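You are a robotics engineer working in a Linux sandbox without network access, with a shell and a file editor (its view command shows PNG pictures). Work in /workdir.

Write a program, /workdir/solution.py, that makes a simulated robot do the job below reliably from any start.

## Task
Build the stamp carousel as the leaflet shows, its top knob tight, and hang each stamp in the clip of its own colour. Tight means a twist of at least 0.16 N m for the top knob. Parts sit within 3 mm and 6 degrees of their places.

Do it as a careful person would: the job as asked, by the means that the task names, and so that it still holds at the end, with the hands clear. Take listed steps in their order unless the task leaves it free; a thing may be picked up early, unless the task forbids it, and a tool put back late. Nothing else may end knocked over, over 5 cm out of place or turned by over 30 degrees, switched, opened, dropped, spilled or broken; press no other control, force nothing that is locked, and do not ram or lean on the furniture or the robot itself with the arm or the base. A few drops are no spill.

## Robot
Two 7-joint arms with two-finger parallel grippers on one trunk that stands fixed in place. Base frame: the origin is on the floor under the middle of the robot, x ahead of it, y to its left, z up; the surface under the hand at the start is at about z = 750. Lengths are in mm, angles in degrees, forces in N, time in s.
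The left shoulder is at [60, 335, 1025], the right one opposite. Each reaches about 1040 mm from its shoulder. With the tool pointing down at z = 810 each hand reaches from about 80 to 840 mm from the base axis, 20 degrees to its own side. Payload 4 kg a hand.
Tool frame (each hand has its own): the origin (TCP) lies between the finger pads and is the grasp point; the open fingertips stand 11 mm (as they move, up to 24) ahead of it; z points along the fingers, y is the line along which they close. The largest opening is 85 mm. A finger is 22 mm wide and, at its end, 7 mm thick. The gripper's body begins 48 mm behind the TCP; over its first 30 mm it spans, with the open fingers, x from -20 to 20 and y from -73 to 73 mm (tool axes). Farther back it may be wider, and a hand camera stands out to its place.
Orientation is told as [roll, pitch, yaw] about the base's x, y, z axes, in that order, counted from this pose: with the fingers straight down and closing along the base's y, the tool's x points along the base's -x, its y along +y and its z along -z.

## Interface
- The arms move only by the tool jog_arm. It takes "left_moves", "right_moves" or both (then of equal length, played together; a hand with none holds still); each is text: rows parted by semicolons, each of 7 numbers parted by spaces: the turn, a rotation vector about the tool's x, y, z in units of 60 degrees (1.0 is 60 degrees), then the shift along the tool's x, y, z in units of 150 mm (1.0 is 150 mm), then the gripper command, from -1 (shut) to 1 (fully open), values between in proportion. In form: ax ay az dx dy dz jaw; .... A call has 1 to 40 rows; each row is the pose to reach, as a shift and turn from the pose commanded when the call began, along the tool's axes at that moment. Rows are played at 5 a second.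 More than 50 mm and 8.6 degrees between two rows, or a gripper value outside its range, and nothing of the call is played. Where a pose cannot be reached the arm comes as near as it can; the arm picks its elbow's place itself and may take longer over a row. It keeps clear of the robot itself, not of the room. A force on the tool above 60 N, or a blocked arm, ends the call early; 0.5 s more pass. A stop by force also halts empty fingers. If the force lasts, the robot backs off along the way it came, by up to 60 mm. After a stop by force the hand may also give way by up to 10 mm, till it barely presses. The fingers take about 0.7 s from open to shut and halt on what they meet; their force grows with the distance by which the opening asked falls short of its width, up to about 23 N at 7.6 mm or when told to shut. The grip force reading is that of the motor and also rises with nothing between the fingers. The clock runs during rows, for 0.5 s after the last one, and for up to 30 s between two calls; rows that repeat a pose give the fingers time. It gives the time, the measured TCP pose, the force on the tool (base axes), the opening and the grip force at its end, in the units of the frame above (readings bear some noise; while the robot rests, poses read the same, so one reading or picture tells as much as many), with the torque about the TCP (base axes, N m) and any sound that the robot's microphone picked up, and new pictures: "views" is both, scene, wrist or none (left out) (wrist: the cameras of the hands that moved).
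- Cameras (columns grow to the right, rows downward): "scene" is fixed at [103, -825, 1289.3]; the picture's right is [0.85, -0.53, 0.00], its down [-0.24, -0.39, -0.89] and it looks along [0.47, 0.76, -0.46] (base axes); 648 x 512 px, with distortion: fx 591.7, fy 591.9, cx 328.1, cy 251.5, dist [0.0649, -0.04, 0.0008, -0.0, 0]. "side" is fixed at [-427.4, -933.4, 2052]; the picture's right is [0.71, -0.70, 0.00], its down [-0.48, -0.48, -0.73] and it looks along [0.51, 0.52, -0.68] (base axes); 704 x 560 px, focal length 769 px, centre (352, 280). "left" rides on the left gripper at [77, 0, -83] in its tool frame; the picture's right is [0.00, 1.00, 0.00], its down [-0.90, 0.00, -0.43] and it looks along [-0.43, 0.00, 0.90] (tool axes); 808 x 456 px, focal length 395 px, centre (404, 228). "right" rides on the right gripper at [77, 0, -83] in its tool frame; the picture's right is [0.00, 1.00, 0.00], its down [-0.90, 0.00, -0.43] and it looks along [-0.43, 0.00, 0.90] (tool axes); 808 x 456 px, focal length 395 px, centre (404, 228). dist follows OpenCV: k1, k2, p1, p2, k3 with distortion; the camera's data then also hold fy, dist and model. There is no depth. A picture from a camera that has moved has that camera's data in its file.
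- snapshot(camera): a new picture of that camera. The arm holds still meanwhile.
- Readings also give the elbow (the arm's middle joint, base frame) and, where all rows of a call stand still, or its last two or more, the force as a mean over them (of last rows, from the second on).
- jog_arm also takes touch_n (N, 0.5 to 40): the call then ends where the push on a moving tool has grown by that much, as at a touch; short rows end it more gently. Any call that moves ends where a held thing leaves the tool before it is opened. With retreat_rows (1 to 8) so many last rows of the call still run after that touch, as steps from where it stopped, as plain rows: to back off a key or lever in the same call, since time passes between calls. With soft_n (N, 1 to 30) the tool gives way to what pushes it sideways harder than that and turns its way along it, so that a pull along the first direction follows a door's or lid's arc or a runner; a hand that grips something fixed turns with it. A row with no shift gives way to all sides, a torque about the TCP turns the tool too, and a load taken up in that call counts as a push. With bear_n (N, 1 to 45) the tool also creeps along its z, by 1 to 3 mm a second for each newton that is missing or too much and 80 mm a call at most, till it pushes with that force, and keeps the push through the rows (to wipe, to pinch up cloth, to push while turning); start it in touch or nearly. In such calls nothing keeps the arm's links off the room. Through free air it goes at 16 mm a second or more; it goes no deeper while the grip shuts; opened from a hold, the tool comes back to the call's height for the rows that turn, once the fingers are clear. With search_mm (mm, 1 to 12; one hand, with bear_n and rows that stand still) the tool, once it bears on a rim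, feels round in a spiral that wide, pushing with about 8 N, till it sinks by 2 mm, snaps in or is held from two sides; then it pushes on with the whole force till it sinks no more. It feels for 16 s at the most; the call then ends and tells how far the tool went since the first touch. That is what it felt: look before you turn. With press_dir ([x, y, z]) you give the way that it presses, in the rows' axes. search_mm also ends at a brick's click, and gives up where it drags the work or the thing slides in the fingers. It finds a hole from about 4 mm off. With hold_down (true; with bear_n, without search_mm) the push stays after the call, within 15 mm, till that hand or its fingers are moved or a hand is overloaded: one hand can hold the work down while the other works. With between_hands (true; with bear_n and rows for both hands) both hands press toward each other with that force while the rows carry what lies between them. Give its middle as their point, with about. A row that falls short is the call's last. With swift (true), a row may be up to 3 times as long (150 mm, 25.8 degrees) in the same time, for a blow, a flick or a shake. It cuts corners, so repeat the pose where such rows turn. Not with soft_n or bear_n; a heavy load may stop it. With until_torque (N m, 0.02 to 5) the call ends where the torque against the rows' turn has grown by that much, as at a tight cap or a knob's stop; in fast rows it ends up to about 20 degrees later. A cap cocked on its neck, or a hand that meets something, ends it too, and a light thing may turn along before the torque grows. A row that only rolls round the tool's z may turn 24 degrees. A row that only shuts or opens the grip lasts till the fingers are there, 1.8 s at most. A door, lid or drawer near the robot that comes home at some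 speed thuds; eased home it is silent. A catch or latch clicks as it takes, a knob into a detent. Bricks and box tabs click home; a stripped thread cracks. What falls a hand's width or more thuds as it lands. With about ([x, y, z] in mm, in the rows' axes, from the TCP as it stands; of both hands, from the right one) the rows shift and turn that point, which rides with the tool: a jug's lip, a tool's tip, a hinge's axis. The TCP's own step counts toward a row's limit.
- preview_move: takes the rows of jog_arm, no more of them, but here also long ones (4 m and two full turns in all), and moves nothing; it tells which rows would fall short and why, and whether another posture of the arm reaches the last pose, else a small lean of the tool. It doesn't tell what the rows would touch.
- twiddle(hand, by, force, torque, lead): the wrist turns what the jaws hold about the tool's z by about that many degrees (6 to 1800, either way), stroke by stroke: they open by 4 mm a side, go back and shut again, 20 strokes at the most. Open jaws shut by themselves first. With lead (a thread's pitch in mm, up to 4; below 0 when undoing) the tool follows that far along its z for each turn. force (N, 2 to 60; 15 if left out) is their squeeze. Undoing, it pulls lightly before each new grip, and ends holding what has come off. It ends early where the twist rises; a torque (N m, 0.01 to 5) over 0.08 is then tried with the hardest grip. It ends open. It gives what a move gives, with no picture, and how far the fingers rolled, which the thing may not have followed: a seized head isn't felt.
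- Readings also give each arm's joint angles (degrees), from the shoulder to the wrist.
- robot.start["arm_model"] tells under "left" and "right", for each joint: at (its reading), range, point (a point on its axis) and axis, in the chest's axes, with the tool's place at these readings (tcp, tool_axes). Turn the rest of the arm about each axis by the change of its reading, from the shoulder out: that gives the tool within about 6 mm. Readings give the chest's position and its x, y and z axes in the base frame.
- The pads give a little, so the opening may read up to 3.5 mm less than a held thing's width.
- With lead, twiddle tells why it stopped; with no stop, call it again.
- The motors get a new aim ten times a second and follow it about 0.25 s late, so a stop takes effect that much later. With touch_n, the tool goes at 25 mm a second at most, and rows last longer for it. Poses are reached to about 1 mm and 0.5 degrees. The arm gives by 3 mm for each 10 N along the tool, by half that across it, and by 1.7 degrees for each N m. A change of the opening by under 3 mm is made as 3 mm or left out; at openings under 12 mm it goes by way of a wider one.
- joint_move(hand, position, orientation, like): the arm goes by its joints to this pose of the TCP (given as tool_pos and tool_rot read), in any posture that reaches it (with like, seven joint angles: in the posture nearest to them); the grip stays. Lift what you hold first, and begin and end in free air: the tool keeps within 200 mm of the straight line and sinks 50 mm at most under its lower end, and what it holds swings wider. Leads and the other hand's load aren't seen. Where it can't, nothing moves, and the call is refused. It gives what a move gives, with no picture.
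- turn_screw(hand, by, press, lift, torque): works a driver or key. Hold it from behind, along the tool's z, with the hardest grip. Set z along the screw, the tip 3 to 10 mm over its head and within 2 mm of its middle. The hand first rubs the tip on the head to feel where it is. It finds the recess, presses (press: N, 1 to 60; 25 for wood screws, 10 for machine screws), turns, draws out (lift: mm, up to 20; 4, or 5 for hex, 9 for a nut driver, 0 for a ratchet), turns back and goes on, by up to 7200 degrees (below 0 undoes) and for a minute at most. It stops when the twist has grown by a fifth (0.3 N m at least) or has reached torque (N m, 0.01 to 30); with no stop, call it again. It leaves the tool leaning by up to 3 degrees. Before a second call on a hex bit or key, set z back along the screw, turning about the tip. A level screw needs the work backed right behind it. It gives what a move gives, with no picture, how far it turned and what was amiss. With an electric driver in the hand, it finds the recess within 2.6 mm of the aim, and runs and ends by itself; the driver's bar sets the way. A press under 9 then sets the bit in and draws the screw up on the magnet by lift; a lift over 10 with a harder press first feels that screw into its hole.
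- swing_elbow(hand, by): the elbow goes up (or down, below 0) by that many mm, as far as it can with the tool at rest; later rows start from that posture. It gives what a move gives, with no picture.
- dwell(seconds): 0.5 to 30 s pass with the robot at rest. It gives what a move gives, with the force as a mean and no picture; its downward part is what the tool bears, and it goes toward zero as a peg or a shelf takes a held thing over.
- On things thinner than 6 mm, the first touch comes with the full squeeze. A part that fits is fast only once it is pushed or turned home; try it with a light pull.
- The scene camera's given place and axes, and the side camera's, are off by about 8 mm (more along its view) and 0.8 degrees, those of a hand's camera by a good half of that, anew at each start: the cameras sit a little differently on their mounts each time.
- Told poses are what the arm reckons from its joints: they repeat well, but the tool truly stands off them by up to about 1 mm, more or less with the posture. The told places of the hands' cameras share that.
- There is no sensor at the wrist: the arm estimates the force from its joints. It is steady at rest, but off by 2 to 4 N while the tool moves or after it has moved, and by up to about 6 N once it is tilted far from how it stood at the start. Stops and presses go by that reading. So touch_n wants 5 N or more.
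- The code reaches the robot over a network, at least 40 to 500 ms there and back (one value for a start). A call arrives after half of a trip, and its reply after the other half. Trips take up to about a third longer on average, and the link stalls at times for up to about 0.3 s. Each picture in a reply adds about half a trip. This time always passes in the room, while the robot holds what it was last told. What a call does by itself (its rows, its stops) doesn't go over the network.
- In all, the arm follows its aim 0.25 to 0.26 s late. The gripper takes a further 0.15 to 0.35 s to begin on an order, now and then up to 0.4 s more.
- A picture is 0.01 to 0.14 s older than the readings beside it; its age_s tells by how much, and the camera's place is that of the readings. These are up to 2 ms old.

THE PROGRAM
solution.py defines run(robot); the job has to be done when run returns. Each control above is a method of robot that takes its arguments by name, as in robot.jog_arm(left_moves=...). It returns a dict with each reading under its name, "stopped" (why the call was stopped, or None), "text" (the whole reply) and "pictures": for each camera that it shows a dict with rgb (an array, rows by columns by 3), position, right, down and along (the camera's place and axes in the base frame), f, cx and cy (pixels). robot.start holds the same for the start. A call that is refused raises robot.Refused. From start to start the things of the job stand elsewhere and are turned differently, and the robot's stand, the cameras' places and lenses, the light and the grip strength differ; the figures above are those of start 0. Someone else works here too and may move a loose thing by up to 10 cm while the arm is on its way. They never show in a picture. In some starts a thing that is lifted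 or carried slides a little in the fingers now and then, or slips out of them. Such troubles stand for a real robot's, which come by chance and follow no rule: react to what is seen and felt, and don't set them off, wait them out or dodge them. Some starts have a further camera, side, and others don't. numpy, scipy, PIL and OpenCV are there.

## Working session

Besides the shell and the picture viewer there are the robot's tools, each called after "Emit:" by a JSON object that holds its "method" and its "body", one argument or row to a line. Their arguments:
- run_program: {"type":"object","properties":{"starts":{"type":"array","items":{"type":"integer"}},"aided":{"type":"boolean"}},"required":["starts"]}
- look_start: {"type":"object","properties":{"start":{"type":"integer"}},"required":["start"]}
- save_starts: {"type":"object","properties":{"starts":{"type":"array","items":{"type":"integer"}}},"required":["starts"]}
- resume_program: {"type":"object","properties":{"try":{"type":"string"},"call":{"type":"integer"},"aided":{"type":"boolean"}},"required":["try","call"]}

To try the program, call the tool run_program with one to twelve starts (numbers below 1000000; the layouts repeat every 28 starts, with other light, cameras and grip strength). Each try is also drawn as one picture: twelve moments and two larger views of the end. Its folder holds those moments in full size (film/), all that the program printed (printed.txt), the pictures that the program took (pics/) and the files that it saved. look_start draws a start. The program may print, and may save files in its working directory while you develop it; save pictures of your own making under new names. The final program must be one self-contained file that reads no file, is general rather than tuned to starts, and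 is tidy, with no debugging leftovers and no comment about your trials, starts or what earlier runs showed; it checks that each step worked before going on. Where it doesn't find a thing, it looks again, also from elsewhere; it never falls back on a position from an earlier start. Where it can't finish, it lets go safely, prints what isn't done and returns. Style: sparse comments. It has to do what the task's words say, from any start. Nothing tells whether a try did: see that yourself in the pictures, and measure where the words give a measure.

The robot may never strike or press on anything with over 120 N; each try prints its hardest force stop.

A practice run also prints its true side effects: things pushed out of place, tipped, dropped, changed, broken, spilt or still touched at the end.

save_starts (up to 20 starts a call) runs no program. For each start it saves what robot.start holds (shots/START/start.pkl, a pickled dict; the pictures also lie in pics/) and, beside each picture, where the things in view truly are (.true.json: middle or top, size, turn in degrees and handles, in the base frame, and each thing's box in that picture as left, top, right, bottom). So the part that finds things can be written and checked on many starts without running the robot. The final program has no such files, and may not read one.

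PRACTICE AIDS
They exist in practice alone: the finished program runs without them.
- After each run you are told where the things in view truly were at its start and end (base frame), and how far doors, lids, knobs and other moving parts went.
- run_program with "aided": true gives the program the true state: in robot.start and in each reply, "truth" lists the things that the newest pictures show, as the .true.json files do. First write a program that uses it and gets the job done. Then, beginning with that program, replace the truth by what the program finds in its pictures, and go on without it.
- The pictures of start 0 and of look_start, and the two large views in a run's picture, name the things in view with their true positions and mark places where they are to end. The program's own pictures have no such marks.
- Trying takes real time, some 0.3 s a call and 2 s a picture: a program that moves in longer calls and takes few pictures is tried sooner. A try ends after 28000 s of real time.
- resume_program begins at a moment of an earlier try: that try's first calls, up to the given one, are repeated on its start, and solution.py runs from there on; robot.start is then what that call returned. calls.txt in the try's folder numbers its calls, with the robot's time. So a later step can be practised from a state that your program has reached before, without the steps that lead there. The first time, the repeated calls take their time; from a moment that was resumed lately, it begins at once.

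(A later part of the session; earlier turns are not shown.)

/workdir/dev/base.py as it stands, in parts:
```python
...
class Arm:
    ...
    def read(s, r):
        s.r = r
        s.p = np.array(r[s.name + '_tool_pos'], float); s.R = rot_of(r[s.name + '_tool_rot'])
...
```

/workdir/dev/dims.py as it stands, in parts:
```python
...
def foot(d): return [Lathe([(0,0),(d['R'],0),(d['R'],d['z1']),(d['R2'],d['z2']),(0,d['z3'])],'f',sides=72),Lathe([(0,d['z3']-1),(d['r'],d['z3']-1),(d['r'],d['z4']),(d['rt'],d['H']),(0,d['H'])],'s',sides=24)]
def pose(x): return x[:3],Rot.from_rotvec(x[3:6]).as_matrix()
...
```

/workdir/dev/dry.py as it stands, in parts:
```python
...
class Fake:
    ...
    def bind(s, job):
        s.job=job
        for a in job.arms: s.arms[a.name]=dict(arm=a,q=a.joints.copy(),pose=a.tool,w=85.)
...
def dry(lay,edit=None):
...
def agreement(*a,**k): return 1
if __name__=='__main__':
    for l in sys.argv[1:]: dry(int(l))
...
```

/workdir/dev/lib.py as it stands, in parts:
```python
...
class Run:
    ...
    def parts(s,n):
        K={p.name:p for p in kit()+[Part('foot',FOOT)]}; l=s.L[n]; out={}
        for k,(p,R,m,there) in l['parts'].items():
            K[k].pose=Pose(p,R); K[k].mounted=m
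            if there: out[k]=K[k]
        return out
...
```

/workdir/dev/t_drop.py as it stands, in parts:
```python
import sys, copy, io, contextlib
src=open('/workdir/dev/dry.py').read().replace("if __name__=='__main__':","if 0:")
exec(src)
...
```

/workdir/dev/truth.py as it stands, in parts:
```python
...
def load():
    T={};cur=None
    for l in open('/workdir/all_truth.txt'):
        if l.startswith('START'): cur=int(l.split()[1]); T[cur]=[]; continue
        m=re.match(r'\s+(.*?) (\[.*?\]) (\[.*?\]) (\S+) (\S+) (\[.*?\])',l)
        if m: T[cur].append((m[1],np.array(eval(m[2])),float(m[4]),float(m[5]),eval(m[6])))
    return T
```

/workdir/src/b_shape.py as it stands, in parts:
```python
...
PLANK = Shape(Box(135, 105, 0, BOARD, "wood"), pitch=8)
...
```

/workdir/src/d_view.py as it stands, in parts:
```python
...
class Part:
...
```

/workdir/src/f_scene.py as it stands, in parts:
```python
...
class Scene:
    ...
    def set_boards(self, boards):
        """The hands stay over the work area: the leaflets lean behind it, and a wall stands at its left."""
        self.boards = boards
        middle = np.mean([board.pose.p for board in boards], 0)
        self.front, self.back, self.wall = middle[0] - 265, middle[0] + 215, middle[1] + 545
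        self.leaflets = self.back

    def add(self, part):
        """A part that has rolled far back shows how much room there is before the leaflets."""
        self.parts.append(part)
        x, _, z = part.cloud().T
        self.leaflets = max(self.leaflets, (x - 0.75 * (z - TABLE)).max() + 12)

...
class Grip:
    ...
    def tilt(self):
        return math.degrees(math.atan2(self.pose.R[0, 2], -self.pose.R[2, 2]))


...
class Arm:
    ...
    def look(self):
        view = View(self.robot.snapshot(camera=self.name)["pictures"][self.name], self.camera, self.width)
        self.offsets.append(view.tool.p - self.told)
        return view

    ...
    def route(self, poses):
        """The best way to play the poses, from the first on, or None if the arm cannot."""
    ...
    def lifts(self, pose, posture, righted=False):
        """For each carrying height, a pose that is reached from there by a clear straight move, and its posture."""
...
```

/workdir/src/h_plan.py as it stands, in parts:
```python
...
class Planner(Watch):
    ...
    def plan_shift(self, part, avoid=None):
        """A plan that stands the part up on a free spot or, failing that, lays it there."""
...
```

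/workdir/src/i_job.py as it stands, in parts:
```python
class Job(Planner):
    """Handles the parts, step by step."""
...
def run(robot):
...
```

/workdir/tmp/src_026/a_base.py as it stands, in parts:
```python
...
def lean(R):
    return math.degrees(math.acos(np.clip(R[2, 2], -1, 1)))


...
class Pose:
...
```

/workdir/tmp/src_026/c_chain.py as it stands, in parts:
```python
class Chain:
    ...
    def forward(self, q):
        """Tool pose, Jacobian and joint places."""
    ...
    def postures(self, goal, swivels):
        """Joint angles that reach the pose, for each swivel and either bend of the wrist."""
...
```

```bash
cd /workdir; sed -n '156,228p' runs/027_start25/log.txt | cut -c1-220; grep -v REFUSED runs/027_start25/log.txt | sed -n '222,260p' | cut -c1-200; cat src/c_chain.py
```

```text
INJ drop red stamp 0.57 [ 457.4 -111.3 1035.6]
!! approach: test drop of the red stamp
== hunt cpu 45 wall 515
#133 333 l join [ 291.8  335.1 1080. ] miss [-0.   0.1  0.2] 0.4 F[-1 -1 -1] w34.6 
#134 342 r join [ 439.9 -115.6  982. ] miss [ 0.3 -0.2  0.1] 0.1 F[ 2 -2  0] w26.6 
#135 344 r jog_ [ 439.9 -115.6  982. ] miss [ 0.2 -0.2  0. ] 0.1 F[ 2 -2  0] w85.3 
#137 350 r join [450.1 -94.8 982. ] miss [ 0.1 -0.2  0.4] 0.3 F[1 0 1] w85.3 
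#139 357 r join [ 475.3 -110.1  982. ] miss [ 0.2 -0.2  0. ] 0.3 F[ 1  0 -1] w85.3 
    foot True 0.77 [459.1 -14.7 750.3] [0.4 0.6 0.6] | l 0.79 yaw -107.2 lean 0.0
    doubted ['purple stamp']
    found red stamp [ 434.  -223.3  760.7] lean 88 yaw -63 0.81 label 20.00 [(139, [435.0, -223.0, 762.0], 87)]
    found purple stamp [ 397.9 -241.2  760.9] lean 91 yaw -149 0.74 label 0.00 [(139, [399.0, -241.0, 762.0], 91)]
== make_room cpu 48 wall 548
== pick knob right lean 0 tilt 0 cam 98  [ 499.5 -341.8  771.6]
#141 370 r join [ 499.5 -341.8  864.7] miss [-0.4  0.1  0.7] 0.2 F[ 2  0 -1] w85.3 
#143 372 r jog_ [ 499.5 -341.8  841.2] miss [-0.3  0.1  0.4] 0.2 F[ 1 -2  0] w41.0 
#144 374 r jog_ [ 499.5 -341.8  841.2] miss [-0.2  0.1  0.4] 0.2 F[ 1 -2  0] w41.0 
#146 376 r jog_ [ 499.6 -342.1  821. ] miss [-0.3  0.5  0.3] 0.2 F[ 1 -1 -1] w41.0 
#147 377 r jog_ to10 [ 499.6 -342.1  796. ] miss [-0.1 -0.  -0.3] 0.3 F[2 0 0] w41.0 
#148 379 r jog_ [ 499.6 -342.1  796. ] miss [-0.1 -0.   0.1] 0.3 F[2 0 0] w29.5 
    moved [ 0.1 -0.3 -0.2 -0.  -0.  -2.9]
#149 380 r jog_ [ 499.6 -342.1  808. ] miss [-0.5 -0.  -0.2] 0.3 F[ 2 -1  0] w29.5 
#151 384 r jog_ [ 499.2 -342.1  866.4] miss [0.  0.1 0. ] 0.1 F[ 4 -2  0] w38.9 
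#151 384 r jog_ [ 499.6 -342.1  866. ] miss [-0.4  0.1  0.5] 0.3 F[ 4 -2  0] w38.9 stopped in row 2 (right hand): the held thing left the tool;
!! make_room: the knob slipped out of the fingers
== hunt cpu 51 wall 582
#152 388 r join [ 481.4 -339.7  982. ] miss [ 0.1 -0.6  0.3] 0.4 F[2 0 0] w38.9 
#153 390 r jog_ [ 481.4 -339.7  982. ] miss [ 0.2 -0.5  0. ] 0.2 F[2 0 0] w85.3 
#155 396 r join [ 498.5 -324.2  982. ] miss [ 0.1  0.4 -0.1] 0.2 F[ 2 -1  0] w85.3 
#157 403 r join [ 516.3 -347.7  982. ] miss [-0.1 -0.2 -0.6] 0.2 F[2 0 0] w85.3 
    foot True 0.66 [459.5 -13.7 750.8] [0.3 1.  0.5] | l 0.74 yaw -107.4 lean 0.4
    found knob [ 552.6 -332.8  772.8] lean 180 yaw 0 0.76 label 0.00 [(157, [553.0, -333.0, 772.0], 180)]
== make_room cpu 52 wall 605
== drag cpu 53 wall 606
== pick red stamp right lean 88 tilt -88 cam 30 PINCH [ 434.  -223.3  760.7]
#159 413 r join [ 441.  -220.2  864.6] miss [-0.1  0.4 -0.3] 0.1 F[2 0 1] w85.3 
#161 415 r jog_ [ 441.  -220.2  821.1] miss [-0.1 -0.5 -0. ] 0.2 F[ 4 -1  0] w59.0 
#162 416 r jog_ [ 441.  -220.2  821.1] miss [ 0.1 -0.5 -0.2] 0.2 F[ 3 -1  0] w59.0 
#164 418 r jog_ [ 441.7 -220.2  801.1] miss [ 0.4 -0.   0. ] 0.2 F[ 3 -1  0] w59.0 
#165 420 r jog_ to10 [ 441.4 -220.2  776.1] miss [ 0.  -0.2 -0.2] 0.2 F[ 2 -1  0] w59.0 
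#166 422 r jog_ [ 441.4 -220.2  776.1] miss [ 0.  -0.2  0.1] 0.2 F[ 2 -1  0] w47.2 
    moved [ 0.2 -0.  -0.2  0.1  0.8 -0.3]
#167 427 r jog_ to10 [ 511.9 -245.8  788.1] miss [-0.1  0.7  0.7] 0.1 F[0 1 2] w47.2 
#168 428 r jog_ to10 [ 526.  -251.   788.1] miss [ 0.6 -0.1  0.4] 0.2 F[1 0 1] w47.2 
#169 430 r jog_ to6 [ 526.  -251.   776.1] miss [ 0.2 -0.1 12.3] 0.2 F[ 2 -1  1] w47.2 stopped in row 2 (right hand): the force on the tool changed
#170 431 r jog_ [ 526.2 -251.   788.5] miss [0.1 0.  0. ] 0.1 F[ 2 -1  1] w56.9 
#171 433 r jog_ [ 526.8 -251.1  833.4] miss [-0.5  0.1 -0.1] 0.1 F[ 2 -2  0] w56.9 
== hunt cpu 58 wall 645
#172 434 r jog_ [ 526.8 -251.1  864.9] miss [-0.6  0.5 -0.2] 0.1 F[ 2 -1  0] w56.9 
#173 444 r join [ 501.7 -259.1  982. ] miss [-0.1 -0.2 -0.5] 0.3 F[ 3  0 -1] w56.9 
#174 446 r jog_ [ 501.7 -259.1  982. ] miss [-0.2 -0.2 -0.5] 0.3 F[ 3  0 -1] w85.0 
#176 461 r join [ 511.  -237.9  982. ] miss [-0.3 -0.  -0.3] 0.2 F[ 3 -1  0] w85.0 
#178 468 r join [ 536.8 -252.1  982. ] miss [-0.  -0.  -0.1] 0.1 F[1 0 1] w85.0 
    foot True 0.73 [459.2 -14.3 750.4] [-0.3 -0.6 -0.3] | l 0.82 yaw -107.2 lean 0.1
    found red stamp [ 518.  -251.2  766.8] lean 84 yaw -64 0.80 label 20.00 [(178, [519.0, -251.0, 768.0], 83)]
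== make_room cpu 60 wall 681
== pick red stamp right lean 84 tilt -58 cam 25  [ 518.  -251.2  766.8]
#180 477 r join [ 477.5 -269.9  867.2] miss [-0.4  0.   0.1] 0.2 F[0 0 2] w85.0 
#182 479 r jog_ [ 477.5 -269.9  827.5] miss [-0.2  0.2  0.1] 0.2 F[ 1 -1  1] w37.1 
#183 481 r jog_ [ 477.5 -269.9  827.5] miss [-0.1  0.   0.5] 0.2 F[ 1 -1  1] w37.1 
#185 482 r jog_ [ 486.  -266.1  808.9] miss [ 0.8 -0.2  0. ] 0.4 F[ 1 -1  1] w37.1 
#186 484 r jog_ to10 [ 495.9 -261.4  786.4] miss [-0.2 -0.2 -0.2] 0.1 F[1 0 1] w37.1 
#187 486 r jog_ [ 495.9 -261.4  786.4] miss [-0.4 -0.2  0. ] 0.1 F[2 0 1] w24.5 
    moved [ 0.2  0.2 -1.   0.2  0.4 -0. ]
#188 488 r jog_ [ 495.9 -261.4  798.4] miss [ 0.7 -0.2  0.1] 0.1 F[1 0 0] w24.5 
#189 490 r jog_ [ 495.9 -261.4  856.4] miss [-0.5 -0.4 -0.3] 0.1 F[ 1  0 -1] w24.5 
    hold red stamp True 0.78 [ 0.8  0.  -0.8] [-0.3 -0.1  0.1] label 20.00
== put_down cpu 60 wall 707
#191 493 r jog_ [ 495.9 -261.4  921.1] miss [ 0.4 -0.1 -0.4] 0.1 F[1 0 1] w24.5 
REFUSED joint_move it found no way there; nothing moved [ -47.8   30.4  -68.1  122.2 -127.9  -27.6  150.5] [ -2.4  31.1 -27.7  98.4  17.1  54.7 123.9]
REFUSED joint_move it found no way there; nothing moved [ -47.8   30.4  -68.1  122.2 -127.9  -27.6  150.5] [ -0.4  27.1 -24.4  94.7  12.4  60.9 128.1]
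#192 495 r jog_ [ 495.9 -261.4  878.1] miss [-0.   0.6  0.2] 0.1 F[1 0 0] w24.5 
REFUSED joint_move it found no way there; nothing moved [ -37.5   30.4  -53.1  125.9 -118.3  -17.6  141.7] [  3.6  22.1 -18.3  87.    7.1  72.  133. ]
    hold red stamp True 0.78 [ 0.8  0.  -0.8] [-0.3 -0.1  0.1] label 20.00
== put_down cpu 60 wall 707
#191 493 r jog_ [ 495.9 -261.4  921.1] miss [ 0.4 -0.1 -0.4] 0.1 F[1 0 1] w24.5 
#192 495 r jog_ [ 495.9 -261.4  878.1] miss [-0.   0.6  0.2] 0.1 F[1 0 0] w24.5 
!! put_down: the right hand found no way there
== put_down cpu 65 wall 751
#193 514 r jog_ [ 495.9 -261.4  921.1] miss [-0.  -0.4  0.2] 0.1 F[1 0 0] w24.5 
!! put_down: the right hand found no way there
== put_down cpu 70 wall 761
!! put_down: the right hand found no way there
== put_down cpu 74 wall 773
!! put_down: the right hand found no way there
== put_down cpu 78 wall 784
#194 532 r jog_ [ 495.9 -261.4  991.1] miss [-0.2  0.2 -0.1] 0.1 F[ 2  0 -1] w24.5 
!! put_down: the right hand found no way there
== put_down cpu 82 wall 797
!! put_down: the right hand found no way there
== put_down cpu 86 wall 801
!! put_down: the right hand found no way there
== put_down cpu 89 wall 804
!! put_down: the right hand found no way there
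== put_down cpu 93 wall 808
!! put_down: the right hand found no way there
== put_down cpu 97 wall 812
!! put_down: the right hand found no way there
== put_down cpu 100 wall 816
!! put_down: the right hand found no way there
== put_down cpu 105 wall 842
!! put_down: the right hand found no way there
== put_down cpu 109 wall 847
!! put_down: the right hand found no way there
== put_down cpu 113 wall 868
!! put_down: the right hand found no way there
== put_down cpu 117 wall 880
!! put_down: the right hand found no way there
== put_down cpu 121 wall 884
!! put_down: the right hand found no way there
== put_down cpu 125 wall 888
!! put_down: the right hand found no way there


class Chain:
    """Kinematics of one arm."""

    def __init__(self, model, chest):
        self.zero = np.array(model["at"], float)
        self.low, self.high = np.array(model["range"], float).T
        self.axes = unit(np.array(model["axis"]) @ chest.R.T)
        self.points = chest(model["point"])
        self.tool = chest @ Pose(model["tcp"], np.array(model["tool_axes"]).T)
        self.skew = np.array([cross(np.eye(3), a) for a in self.axes])
        self.skew2 = self.skew @ self.skew
        self.shoulder, self.wrist = self.points[1], self.tool.local(self.points[5])

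    def forward(self, q):
        """Tool pose, Jacobian and joint places."""
        a = np.radians(q - self.zero)[:, None, None]
        turns = np.eye(3) + np.sin(a) * self.skew + (1 - np.cos(a)) * self.skew2
        shifts = self.points - (turns @ self.points[..., None])[..., 0]
        R, t = np.empty((8, 3, 3)), np.zeros((8, 3))
        R[0] = np.eye(3)
        for k in range(7):
            t[k + 1] = t[k] + R[k] @ shifts[k]
            R[k + 1] = R[k] @ turns[k]
        axes = (R[:7] @ self.axes[..., None])[..., 0]
        joints = (R[:7] @ self.points[..., None])[..., 0] + t[:7]
        tool = Pose(t[7], R[7]) @ self.tool
        return tool, np.vstack([cross(axes, tool.p - joints).T * math.pi / 180, axes.T]), joints

    def follow(self, q, goal):
        """Least-motion inverse kinematics, as the robot does it for rows."""
        q = q.copy()
        for _ in range(6):
            tool, J, _ = self.forward(q)
            error = np.r_[goal.p - tool.p, np.degrees(cv2.Rodrigues(goal.R @ tool.R.T)[0][:, 0])]
            if abs(error).max() < 0.2:
                return q
            step = J.T @ np.linalg.solve(J @ J.T + 1e-4 * np.eye(6), error)
            q += step
        return None

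    def margin(self, q):
        """Degrees left to the nearest joint stop or singular posture."""
        return min((q - self.low).min(), (self.high - q).min(), q[3] - 10, abs(q[5]) - 8)

    def postures(self, goal, swivels):
        """Joint angles that reach the pose, for each swivel and either bend of the wrist."""
        wrist, found = goal(self.wrist), []
        for swivel in swivels:
            q = np.array([0, 35, swivel, 90, 0, 0, 0.0])
            for _ in range(14):
                tool, J, joints = self.forward(q)
                error = wrist - joints[5]
                if abs(error).max() < 0.5:
                    break
                K = cross(J[3:].T, joints[5] - joints)[[0, 1, 3]].T * math.pi / 180
                step = K.T @ np.linalg.solve(K @ K.T + 1e-3 * np.eye(3), error)
                q[[0, 1, 3]] += step * min(1, 35 / abs(step).max())
            else:
                continue
            z, aim, roll, pitch = tool.R[:, 2], goal.R[:, 2], J[3:, 4], J[3:, 5]
            way = cross(pitch, z)
            q[4] = math.degrees(math.atan2(cross(roll, way) @ aim, way @ aim))
            q[5] = math.degrees(math.acos(np.clip(z @ aim, -1, 1)))
            tool, J, _ = self.forward(q)
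            q[6] = turn_of(goal.R @ tool.R.T) @ J[3:, 6]
            for option in (wrap(q), wrap(q * [1, 1, 1, 1, 1, -1, 1] + [0, 0, 0, 0, 180, 0, 180])):
                if self.margin(option) > 2:
                    found.append(option)
        return found
```

```bash
cd /workdir; grep -h -A1 -B1 REFUSED runs/02[3-7]*/log.txt | grep -v "^--" | cut -c1-200 | awk '!/REFUSED/ || !seen[$10 $11 $12 $13]++' | head -120; python - <<'E'
import pickle
s=pickle.load(open('shots/25/start.pkl','rb'))
for j in s['arm_model']['right']['joints'] if 'joints' in s['arm_model']['right'] else s['arm_model']['right']: print(j)
E
```

```text
#278 527 l jog_ [387.4 150.7 872. ] miss [-0.1  0.1  0.2] 0.1 F[ 2  0 -2] w24.3 
REFUSED joint_move it found no way there; nothing moved
#279 528 l jog_ [387.4 150.7 915. ] miss [-0.8  0.2 -0.2] 0.1 F[ 1  1 -3] w24.3 
#378 730 r jog_ [ 524.2 -144.1  913.3] miss [ 0.  -0.5  0. ] 0.2 F[ 0 -1 -1] w16.3 
#379 731 r jog_ [ 524.2 -144.1  983.3] miss [-0.3 -0.4  0.6] 0.2 F[-1  0 -1] w16.3 
#380 732 r jog_ [ 524.2 -144.1  913.3] miss [-0.1 -0.2  0.2] 0.2 F[-1 -1 -1] w16.3 
#381 733 r jog_ [ 524.2 -144.1  983.3] miss [-0.2  0.3  0.3] 0.2 F[ 0 -1 -2] w16.3 
#383 740 r jog_ [ 429.7 -249.7 1049.1] miss [0.1 0.  0. ] 0.0 F[ 0 -1  0] w26.9 
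#71 188 l jog_ [597.6 232.8 873.7] miss [-0.1  0.2 -0. ] 0.2 F[1 0 0] w27.9 
REFUSED joint_move it found no way there; nothing moved [ 9.3 41.  -1.6 79.3  1.3 59.8 24.1] [  37.3   46.     0.7  126.9  -55.2 -103.6    5.8]
#72 190 l jog_ [597.6 232.8 916.7] miss [-0.5  0.3  0.8] 0.2 F[ 1  0 -1] w27.9 
REFUSED joint_move it found no way there; nothing moved [ 9.2 38.2 -1.8 76.   1.3 66.  24.2] [  37.3   46.     0.7  126.9  -55.2 -103.6    5.8]
#73 192 l jog_ [597.6 232.8 873.7] miss [-0.2  0.1  0.3] 0.2 F[0 0 0] w27.9 
REFUSED joint_move it found no way there; nothing moved [ 9.2 40.9 -1.8 79.4  1.5 59.7 24. ] [ 37.4  36.9   0.8 126.7 -53.7 -98.1  13.6]
#74 195 l join [ 431.9  251.2 1050. ] miss [-0.3  0.2 -0.1] 0.4 F[1 1 0] w27.9 
REFUSED joint_move it found no way there; nothing moved [10.6 10.5 -1.6 94.   0.5 75.6 47.3] [ 37.4  36.9   0.8 126.7 -53.7 -98.1  13.6]
#75 200 l join [ 431.9  251.2 1050. ] miss [ 0.6 -0.2 -0.5] 0.2 F[0 0 0] w27.9 
REFUSED joint_move it found no way there; nothing moved [ 13.1  10.6   1.6  94.   -0.4  75.6 -11.4] [ 37.4  36.9   0.8 126.7 -53.7 -98.1  13.6]
#76 209 l join [ 431.9  251.2 1050. ] miss [ 0.3  0.3 -0.1] 0.1 F[0 0 1] w27.9 
REFUSED joint_move it found no way there; nothing moved [ 10.6  10.5  -1.5  93.9   0.3  75.6 107.7] [ 37.4  36.9   0.8 126.7 -53.7 -98.1  13.6]
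#77 221 l join [ 431.9  251.2 1050. ] miss [ 0.4  0.1 -0.2] 0.2 F[0 1 0] w27.9 
REFUSED joint_move it found no way there; nothing moved [ 13.3  10.5   2.   94.   -0.5  75.7 -71.3] [ 37.4  36.9   0.8 126.7 -53.7 -98.1  13.6]
#78 236 l join [ 431.9  251.2 1050. ] miss [-0.1  0.  -0.3] 0.2 F[ 0  0 -2] w27.9 
REFUSED joint_move it found no way there; nothing moved [-15.3  13.3 -34.2  93.1   7.6  76.1 159.9] [ 37.4  36.9   0.8 126.7 -53.7 -98.1  13.6]
#79 254 l join [ 431.9  251.2 1050. ] miss [ 0.4  0.3 -0.3] 0.1 F[ 0  0 -1] w27.9 
REFUSED joint_move it found no way there; nothing moved [  14.7   10.4    3.4   94.1   -0.5   75.6 -131.2] [ 37.4  36.9   0.8 126.7 -53.7 -98.1  13.6]
== approach cpu 38 wall 316
#472 1010 r join [ 432.4 -251.2 1050. ] miss [ 0.2  0.1 -0. ] 0.4 F[3 0 0] w26.8 
REFUSED joint_move it found no way there; nothing moved [-16.4  13.5 -35.2  93.    7.7  76.2 159.9] [-78.   91.5 -63.2 107.  -68.4  43.8 168.9]
== approach cpu 93 wall 1211
#62 167 l join [ 563.1  352.9 1050. ] miss [ 0.3 -0.3 -0.2] 0.1 F[-2  2 -2] w28.1 
REFUSED joint_move it found no way there; nothing moved [-3.2 27.  -0.6 70.3  0.3 82.5 62.6] [ 35.7  67.9  -0.1 134.2  96.2 112.  156.9]
#63 171 l join [ 428.   251.4 1050. ] miss [-0.2 -0.1  0.2] 0.2 F[ 0  3 -1] w28.1 
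REFUSED joint_move it found no way there; nothing moved [  8.9   9.9  -3.5  94.7   0.6  75.4 107.3] [ 35.7  67.9  -0.1 134.2  96.2 112.  156.9]
#64 176 l join [ 428.   251.4 1050. ] miss [-0.   0.2 -0.5] 0.1 F[1 3 0] w28.1 
REFUSED joint_move it found no way there; nothing moved [13.8  9.7  2.6 95.  -0.6 75.2 48.8] [ 35.7  67.9  -0.1 134.2  96.2 112.  156.9]
#65 182 l join [ 563.1  352.9 1050. ] miss [ 0.3  0.1 -0.3] 0.2 F[ 0  0 -1] w28.1 
REFUSED joint_move it found no way there; nothing moved [ -3.4  27.2  -1.1  70.    0.6  82.9 122.2] [ 35.7  67.9  -0.1 134.2  96.2 112.  156.9]
#66 186 l join [ 428.   251.4 1050. ] miss [ 0.4 -0.3 -0.1] 0.4 F[0 1 0] w28.1 
REFUSED joint_move it found no way there; nothing moved [-17.1  12.6 -35.8  94.    7.6  75.7 159.8] [ 35.7  67.9  -0.1 134.2  96.2 112.  156.9]
#67 195 l join [ 563.1  352.9 1050. ] miss [ 0.6  0.2 -0.5] 0.3 F[ 1  1 -2] w28.1 
REFUSED joint_move it found no way there; nothing moved [-2.4 27.1  1.  70.1 -0.6 82.8  3.5] [ 35.7  67.9  -0.1 134.2  96.2 112.  156.9]
#68 198 l join [ 428.   251.4 1050. ] miss [-0.6 -0.4  0.3] 0.3 F[0 0 0] w28.1 
REFUSED joint_move it found no way there; nothing moved [  9.1   9.8  -3.1  94.8   0.3  75.3 -12. ] [ 35.7  67.9  -0.1 134.2  96.2 112.  156.9]
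#69 202 l join [ 563.1  352.9 1050. ] miss [-0.1  0.3 -0.5] 0.2 F[-2  1  0] w28.1 
REFUSED joint_move it found no way there; nothing moved [ -1.6  27.1   2.2  70.1  -1.1  83.  -56.3] [ 35.7  67.9  -0.1 134.2  96.2 112.  156.9]
#70 205 l join [ 428.   251.4 1050. ] miss [-0.  -0.3  0.1] 0.1 F[ 0  2 -2] w28.1 
REFUSED joint_move it found no way there; nothing moved [ 10.6   9.8  -1.5  94.8   0.3  75.3 -72.2] [ 35.7  67.9  -0.1 134.2  96.2 112.  156.9]
#71 209 l join [ 563.1  352.9 1050. ] miss [ 0.4  0.4 -0.7] 0.4 F[ 0  0 -1] w28.1 
REFUSED joint_move it found no way there; nothing moved [  -2.7   27.2    0.4   70.1   -0.3   82.9 -116.6] [ 35.7  67.9  -0.1 134.2  96.2 112.  156.9]
#72 212 l join [ 428.   251.4 1050. ] miss [ 0.4 -0.4  0.4] 0.2 F[ 0  2 -1] w28.1 
REFUSED joint_move it found no way there; nothing moved [   9.5    9.9   -2.6   94.6    0.3   75.5 -132.3] [ 35.7  67.9  -0.1 134.2  96.2 112.  156.9]
== approach cpu 34 wall 280
#157 355 l jog_ [309.6 209.8 867.9] miss [-0.4  0.3  0.3] 0.1 F[-1  1  0] w24.8 
REFUSED joint_move it found no way there; nothing moved [ 40.3  57.  -62.2 141.6  68.2  98.5 161.2] [ 32.   20.2  -4.3 125.3  64.8  35.   63.5]
#158 357 l jog_ [309.6 209.8 910.9] miss [-0.2  0.9  0.2] 0.2 F[-1  1 -2] w24.8 
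#309 660 l jog_ [547.1 147.3 869. ] miss [-0.2  0.5  0.6] 0.1 F[-1  1 -1] w16.7 
REFUSED joint_move it found no way there; nothing moved [ -2.2  35.2  -0.2 117.2 -83.9  39.9 -40.3] [ -7.5  39.1   1.5 100.7 -46.8  68.3 140.4]
#310 662 l jog_ [547.1 147.3 912. ] miss [0.1 0.1 0.2] 0.1 F[ 0 -1 -1] w16.7 
REFUSED joint_move it found no way there; nothing moved [ -1.1  29.7   1.3 115.4 -75.9  42.  -51.3] [ -7.5  39.1   1.5 100.7 -46.8  68.3 140.4]
#311 675 l join [478.7 182.7 936.4] miss [-0.  -0.4  0.3] 0.4 F[-1  0 -1] w16.7 
#352 733 r jog_ [ 591.1 -229.5  916.1] miss [-0.  -0.1  0.7] 0.4 F[ 1 -2  0] w26.7 
REFUSED joint_move it found no way there; nothing moved [ 11.6  37.4   1.5  77.5  -0.8  65.2 -80.6] [ -48.3   50.   -26.   139.7 -108.1   91.5 -167.3]
#353 736 r join [ 428.8 -251.2 1050. ] miss [0.1 0.  0.3] 0.2 F[0 0 0] w26.7 
REFUSED joint_move it found no way there; nothing moved [ 10.9  10.1  -1.1  94.5   0.   75.5 -72. ] [ -45.5   71.5  -19.8  134.4  -99.8   94.  -152.1]
#354 741 r join [ 428.8 -251.2 1050. ] miss [-0.   0.1 -0.2] 0.3 F[1 1 1] w26.7 
REFUSED joint_move it found no way there; nothing moved [  13.4    9.9    1.6   94.9   -0.2   75.1 -131.6] [ -45.5   71.5  -19.8  134.4  -99.8   94.  -152.1]
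#355 749 r join [ 428.8 -251.2 1050. ] miss [-0.2  0.3 -0.1] 0.3 F[ 1 -1  2] w26.7 
REFUSED joint_move it found no way there; nothing moved [  9.4  10.   -3.   94.7   0.4  75.2 -12.6] [ -45.5   71.5  -19.8  134.4  -99.8   94.  -152.1]
#356 754 r join [ 428.8 -251.2 1050. ] miss [-0.4 -0.1 -0.2] 0.1 F[1 0 0] w26.7 
REFUSED joint_move it found no way there; nothing moved [ 9.8 10.  -2.5 94.8  0.4 75.2 47.6] [ -45.5   71.5  -19.8  134.4  -99.8   94.  -152.1]
#357 759 r join [ 428.8 -251.2 1050. ] miss [-0.   0.3 -0.1] 0.2 F[ 0 -2  0] w26.7 
REFUSED joint_move it found no way there; nothing moved [ 10.5  10.1  -1.7  94.7   0.3  75.3 107.5] [ -45.5   71.5  -19.8  134.4  -99.8   94.  -152.1]
#358 764 r join [ 428.8 -251.2 1050. ] miss [-0.  -0.1  0.1] 0.2 F[1 0 2] w26.7 
REFUSED joint_move it found no way there; nothing moved [-15.1  12.7 -33.6  93.6   7.2  76.  160.3] [ -45.5   71.5  -19.8  134.4  -99.8   94.  -152.1]
== approach cpu 78 wall 946
#59 153 l jog_ [ 553.8  327.8 1041.3] miss [-0.1  0.2  0.7] 0.2 F[-1 -1  0] w26.8 
REFUSED joint_move it found no way there; nothing moved [  0.9  25.6   1.5  73.9  -0.7  80.4 -31.5] [ 44.7  65.7  -0.  127.7  90.8 108.7 165.9]
#60 158 l join [ 429.7  251.6 1050. ] miss [-0.1 -0.4 -0.4] 0.2 F[-1 -1  0] w26.8 
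REFUSED joint_move it found no way there; nothing moved [10.4  9.9 -1.7 94.7  0.3 75.2 47.7] [ 44.7  65.7  -0.  127.7  90.8 108.7 165.9]
#61 162 l join [ 553.8  327.8 1050. ] miss [-0.3  0.3  0. ] 0.3 F[-2  1  0] w26.8 
REFUSED joint_move it found no way there; nothing moved [ 1.3 25.5  2.  72.5 -0.7 82.   0.8] [ 44.7  65.7  -0.  127.7  90.8 108.7 165.9]
#62 167 l join [ 553.8  327.8 1050. ] miss [-0.2  0.2  0.4] 0.2 F[ 0 -1 -1] w26.8 
REFUSED joint_move it found no way there; nothing moved [-1.  25.6 -1.8 72.5  0.9 81.9 59.3] [ 44.7  65.7  -0.  127.7  90.8 108.7 165.9]
#63 171 l join [ 529.4  313.9 1050. ] miss [ 0.4  0.1 -0.1] 0.1 F[-1 -1  1] w26.8 
REFUSED joint_move it found no way there; nothing moved [ 1.9 22.3  0.3 77.6 -0.2 80.1 -1.4] [ 44.7  65.7  -0.  127.7  90.8 108.7 165.9]
#64 176 l join [ 529.4  313.9 1050. ] miss [-0.3 -0.2 -0.4] 0.3 F[0 0 0] w26.8 
REFUSED joint_move it found no way there; nothing moved [ 0.1 22.2 -2.7 77.8  1.1 79.8 57. ] [ 44.7  65.7  -0.  127.7  90.8 108.7 165.9]
#65 181 l join [ 429.7  251.6 1050. ] miss [-0.1 -0.3 -0.2] 0.0 F[ 0 -1  1] w26.8 
REFUSED joint_move it found no way there; nothing moved [ 11.9  10.    0.   94.6   0.   75.4 -11.8] [ 44.7  65.7  -0.  127.7  90.8 108.7 165.9]
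#66 189 l join [ 429.7  251.6 1050. ] miss [ 0.1  0.1 -0.3] 0.1 F[-1 -1 -1] w26.8 
REFUSED joint_move it found no way there; nothing moved [  9.5  10.   -2.8  94.6   0.6  75.3 107.6] [ 44.7  65.7  -0.  127.7  90.8 108.7 165.9]
#67 191 l join [ 529.4  313.9 1050. ] miss [ 0.6  0.6 -0.4] 0.1 F[-2 -1  1] w26.8 
REFUSED joint_move it found no way there; nothing moved [  1.7  22.3   0.   77.6   0.   80.  118.2] [ 44.7  65.7  -0.  127.7  90.8 108.7 165.9]
#68 193 l join [ 553.8  327.8 1050. ] miss [ 0.1 -0.4 -0.2] 0.0 F[-2  0  0] w26.8 
REFUSED joint_move it found no way there; nothing moved [  0.3  25.6   0.2  72.5   0.   81.9 119.9] [ 44.7  65.7  -0.  127.7  90.8 108.7 165.9]
#69 203 l join [ 553.8  327.8 1050. ] miss [ 0.1 -0.  -0.2] 0.1 F[0 0 0] w26.8 
REFUSED joint_move it found no way there; nothing moved [  0.7  25.5   1.2  72.6  -0.6  81.7 -59.5] [ 44.7  65.7  -0.  127.7  90.8 108.7 165.9]
#70 205 l join [ 529.4  313.9 1050. ] miss [ 0.4 -0.5  0.3] 0.2 F[ 0 -1  1] w26.8 
REFUSED joint_move it found no way there; nothing moved [  2.3  22.1   0.9  77.7  -0.4  80.  -61.3] [ 44.7  65.7  -0.  127.7  90.8 108.7 165.9]
#71 218 l join [ 429.7  251.6 1050. ] miss [ 0.3  0.  -0.3] 0.4 F[-1  0  1] w26.8 
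REFUSED joint_move it found no way there; nothing moved [-18.2  13.3 -37.3  93.5   8.1  76.1 159.4] [ 44.7  65.7  -0.  127.7  90.8 108.7 165.9]
#72 231 l join [ 429.7  251.6 1050. ] miss [ 0.2 -0.5  0. ] 0.4 F[-2  0  1] w26.8 
REFUSED joint_move it found no way there; nothing moved [  9.1  10.3  -3.3  94.3   0.6  75.7 -72.2] [ 44.7  65.7  -0.  127.7  90.8 108.7 165.9]
#73 236 l join [ 553.8  327.8 1050. ] miss [ 0.1 -0.4  0.2] 0.2 F[-1 -1  1] w26.8 
REFUSED joint_move it found no way there; nothing moved [   0.9   25.6    1.1   72.5   -0.3   81.9 -119.8] [ 44.7  65.7  -0.  127.7  90.8 108.7 165.9]
#74 237 l join [ 529.4  313.9 1050. ] miss [-0.3 -0.1  0.7] 0.3 F[0 1 1] w26.8 
REFUSED joint_move it found no way there; nothing moved [   2.5   22.1    0.9   77.7   -0.1   80.1 -121.5] [ 44.7  65.7  -0.  127.7  90.8 108.7 165.9]
#75 240 l join [ 429.7  251.6 1050. ] miss [-0.2 -0.1  0.3] 0.1 F[1 0 1] w26.8 
REFUSED joint_move it found no way there; nothing moved [  10.5    9.9   -1.6   94.6    0.4   75.4 -132.1] [ 44.7  65.7  -0.  127.7  90.8 108.7 165.9]
== approach cpu 37 wall 313
#346 761 l jog_ [494.9 102.6 869.1] miss [-0.4  0.8  0.2] 0.2 F[-2  0 -2] w16.4 
REFUSED joint_move it found no way there; nothing moved [ 51.7  31.5   3.6 127.5 101.4  34.4  29.2] [  51.7   39.1   -1.7  100.1   47.1   67.8 -138.3]
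#347 762 l jog_ [494.9 102.6 912.1] miss [-0.4  0.1  0.2] 0.3 F[-2 -2 -2] w16.4 
REFUSED joint_move it found no way there; nothing moved [ 52.   24.9   3.8 125.5  89.   33.8  44.5] [  51.7   39.1   -1.7  100.1   47.1   67.8 -138.3]
#348 775 l join [ 480.   118.9 1050. ] miss [ 0.   0.7 -0.2] 0.3 F[-1  0  0] w16.4 
#394 859 r join [ 427.2 -250.9 1050. ] miss [0.  0.4 0.3] 0.2 F[ 2 -2  0] w28.0 
REFUSED joint_move it found no way there; nothing moved [ 13.7   9.6   2.1  95.1  -0.4  75.2 -11.5] [ -47.8   75.4  -20.2  140.5 -111.6  105.1 -138.9]
#395 863 r join [ 427.2 -250.9 1050. ] miss [-0.3  0.2 -0.1] 0.1 F[ 0 -2  0] w28.0 
REFUSED joint_move it found no way there; nothing moved [11.2  9.6 -1.1 95.2  0.2 75.  47.7] [ -47.8   75.4  -20.2  140.5 -111.6  105.1 -138.9]
at
range
point
axis
slides
tcp
tool_axes
```

```bash
cd /workdir; ls runs/027_start25 | head -20; sed -n '176,194p' runs/027_start25/calls.txt | cut -c1-400; python - <<'E'
import pickle
s=pickle.load(open('shots/25/start.pkl','rb'))
for k,v in s['arm_model']['right'].items(): print(k,v)
E
```

```text
calls.txt
film
film.png
fits0.png
log.txt
looks.pkl
pics
printed.txt
solution.py
176 460.9 s joint_move
177 461.4 s snapshot
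178 468.1 s joint_move
179 468.5 s snapshot
180 476.6 s joint_move
181 477.1 s snapshot
182 479.4 s jog_arm
183 480.7 s jog_arm
184 481.1 s snapshot
185 482.5 s jog_arm
186 484.4 s jog_arm
187 486.3 s jog_arm
188 487.8 s jog_arm
189 489.8 s jog_arm
190 490.2 s snapshot
191 492.6 s jog_arm
192 494.8 s jog_arm
193 514.5 s jog_arm
194 532.0 s jog_arm
at [35.72, 27.74, 65.09, 89.74, -25.5, 78.87, -148.11]
range [[-175.0, 175.0], [-126.0, 126.0], [-175.0, 175.0], [2.0, 145.0], [-175.0, 175.0], [-117.0, 117.0], [-175.0, 175.0]]
point [[60.0, -330.0, -128.4], [63.1, -334.4, 0.0], [146.4, -282.4, 186.2], [228.5, -220.0, 369.7], [404.9, -322.7, 327.0], [493.3, -377.4, 306.6], [493.5, -377.3, 139.2]]
axis [[0.0, 0.0, 1.0], [-0.5838, 0.8119, 0.0], [-0.378, -0.2718, -0.885], [0.4059, 0.8105, -0.4222], [-0.8338, 0.5176, 0.192], [0.5274, 0.8496, 0.0003], [-0.001, 0.0003, 1.0]]
slides [False, False, False, False, False, False, False]
tcp [493.7, -377.3, -2.9]
tool_axes [[-1.0, -0.0011, -0.001], [-0.0011, 1.0, -0.0003], [0.001, -0.0003, -1.0]]
```

```bash
cd /workdir; cat >> dev/lib.py <<'E'
def job_at(run,n,lay=None):
    """A dry job in the state of that look."""
    lay=int(run.d.split('start')[-1])%28 if lay is None else lay
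    rb=Fake(lay); job=Job(rb); rb.bind(job); l=run.L[n]
    job.scene.set_boards([Part('board',PLANK,(),Pose(p,R)) for p,R in l['boards']]); job.scene.parts=[]
    for k,(p,R,m,there) in l['parts'].items():
        part=job.foot if k=='foot' else job.parts[k]; part.pose,part.mounted=Pose(p,R),m
        if there: job.scene.add(part)
    job.site=job.foot.pose.p
    return job
E
cat > tmp/t1.py <<'E'
exec(open('/workdir/dev/dry.py').read().replace("__name__=='__main__'","0"))
r=Run('027_start25'); job=job_at(r,181); part=job.parts['red stamp']
plan=job.plan_shift(part); print(plan[0],plan[1].arm.name,plan[1].posture,plan[1].cost,plan[2].tilt())
arm=job.arms[1]; route=plan[1]
for p,q in arm.lifts(route.hover,route.posture): print(p.p,q)
for q in [-47.8,30.4,-68.1,122.2,-127.9,-27.6,150.5],[-37.5,30.4,-53.1,125.9,-118.3,-17.6,141.7]:
    t,J,j=arm.chain.forward(np.array(q)); print(t.p,lean(-t.R),j[3],j[5], 'cam',t([77,0,-83]))
print(arm.chain.postures(route.goal,(0,-18,18,-36,36,-60,60)))
E
export OMP_NUM_THREADS=1 OPENBLAS_NUM_THREADS=1; python tmp/t1.py
```

```text
15.477023354716641 right [   9.11   26.57   11.4   134.28 -106.63   16.41  -51.4 ] 3.922477640628275 58.00000000000001
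[ 477.48 -269.88  867.17] [  4.11  19.71   4.76 131.74 -70.4   13.01 -87.99]
[ 477.48 -269.88  910.17] [  15.62   13.48   18.26  128.66  -47.84   20.91 -111.43]
[ 477.48 -269.88  980.17] [  25.22    5.2    27.19  121.59  -25.89   32.47 -134.57]
[ 477.48 -269.88 1035.17] [  27.37    0.43   27.56  114.6   -16.37   42.1  -145.22]
[ 496.4  -260.98  920.71] 25.89644507485939 [ 192.7  -490.12 1390.72] [ 374.5  -319.52 1199.11] cam [ 526.76 -247.94 1029.  ]
[ 496.52 -260.79  878.39] 25.968842997654875 [ 220.66 -463.08 1390.31] [ 374.18 -319.25 1156.61] cam [ 526.66 -247.61  986.72]
[array([   1.79,   34.71,    0.  ,  132.08, -138.04,   14.9 ,  -20.23]), array([  1.79,  34.71,   0.  , 132.08,  41.96, -14.9 , 159.77]), array([ -11.6 ,   36.51,  -18.  ,  131.59,   -1.41,  -10.99, -154.63]), array([  15.19,   35.39,   18.  ,  132.59, -119.89,   23.07,  -40.4 ]), array([ 15.19,  35.39,  18.  , 132.59,  60.11, -23.07, 139.6 ]), array([-24.31,  41.22, -36.  , 131.17, 133.6 ,  16.52,  73.15]), array([ -24.31,   41.22,  -36.  ,  131.17,  -46.4 ,  -16.52, -106.85]), array([  28.04,   38.79,   36.  ,  133.09, -111.57,   33.37,  -50.86]), array([ 28.04,  38.79,  36.  , 133.09,  68.43, -33.37, 129.14]), array([-38.2 ,  53.89, -60.  , 130.7 , 112.38,  35.26,  99.47]), array([-38.2 ,  53.89, -60.  , 130.7 , -67.62, -35.26, -80.53]), array([  42.62,   48.91,   60.  ,  133.48, -105.57,   51.78,  -60.57]), array([ 42.62,  48.91,  60.  , 133.48,  74.43, -51.78, 119.43])]
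```

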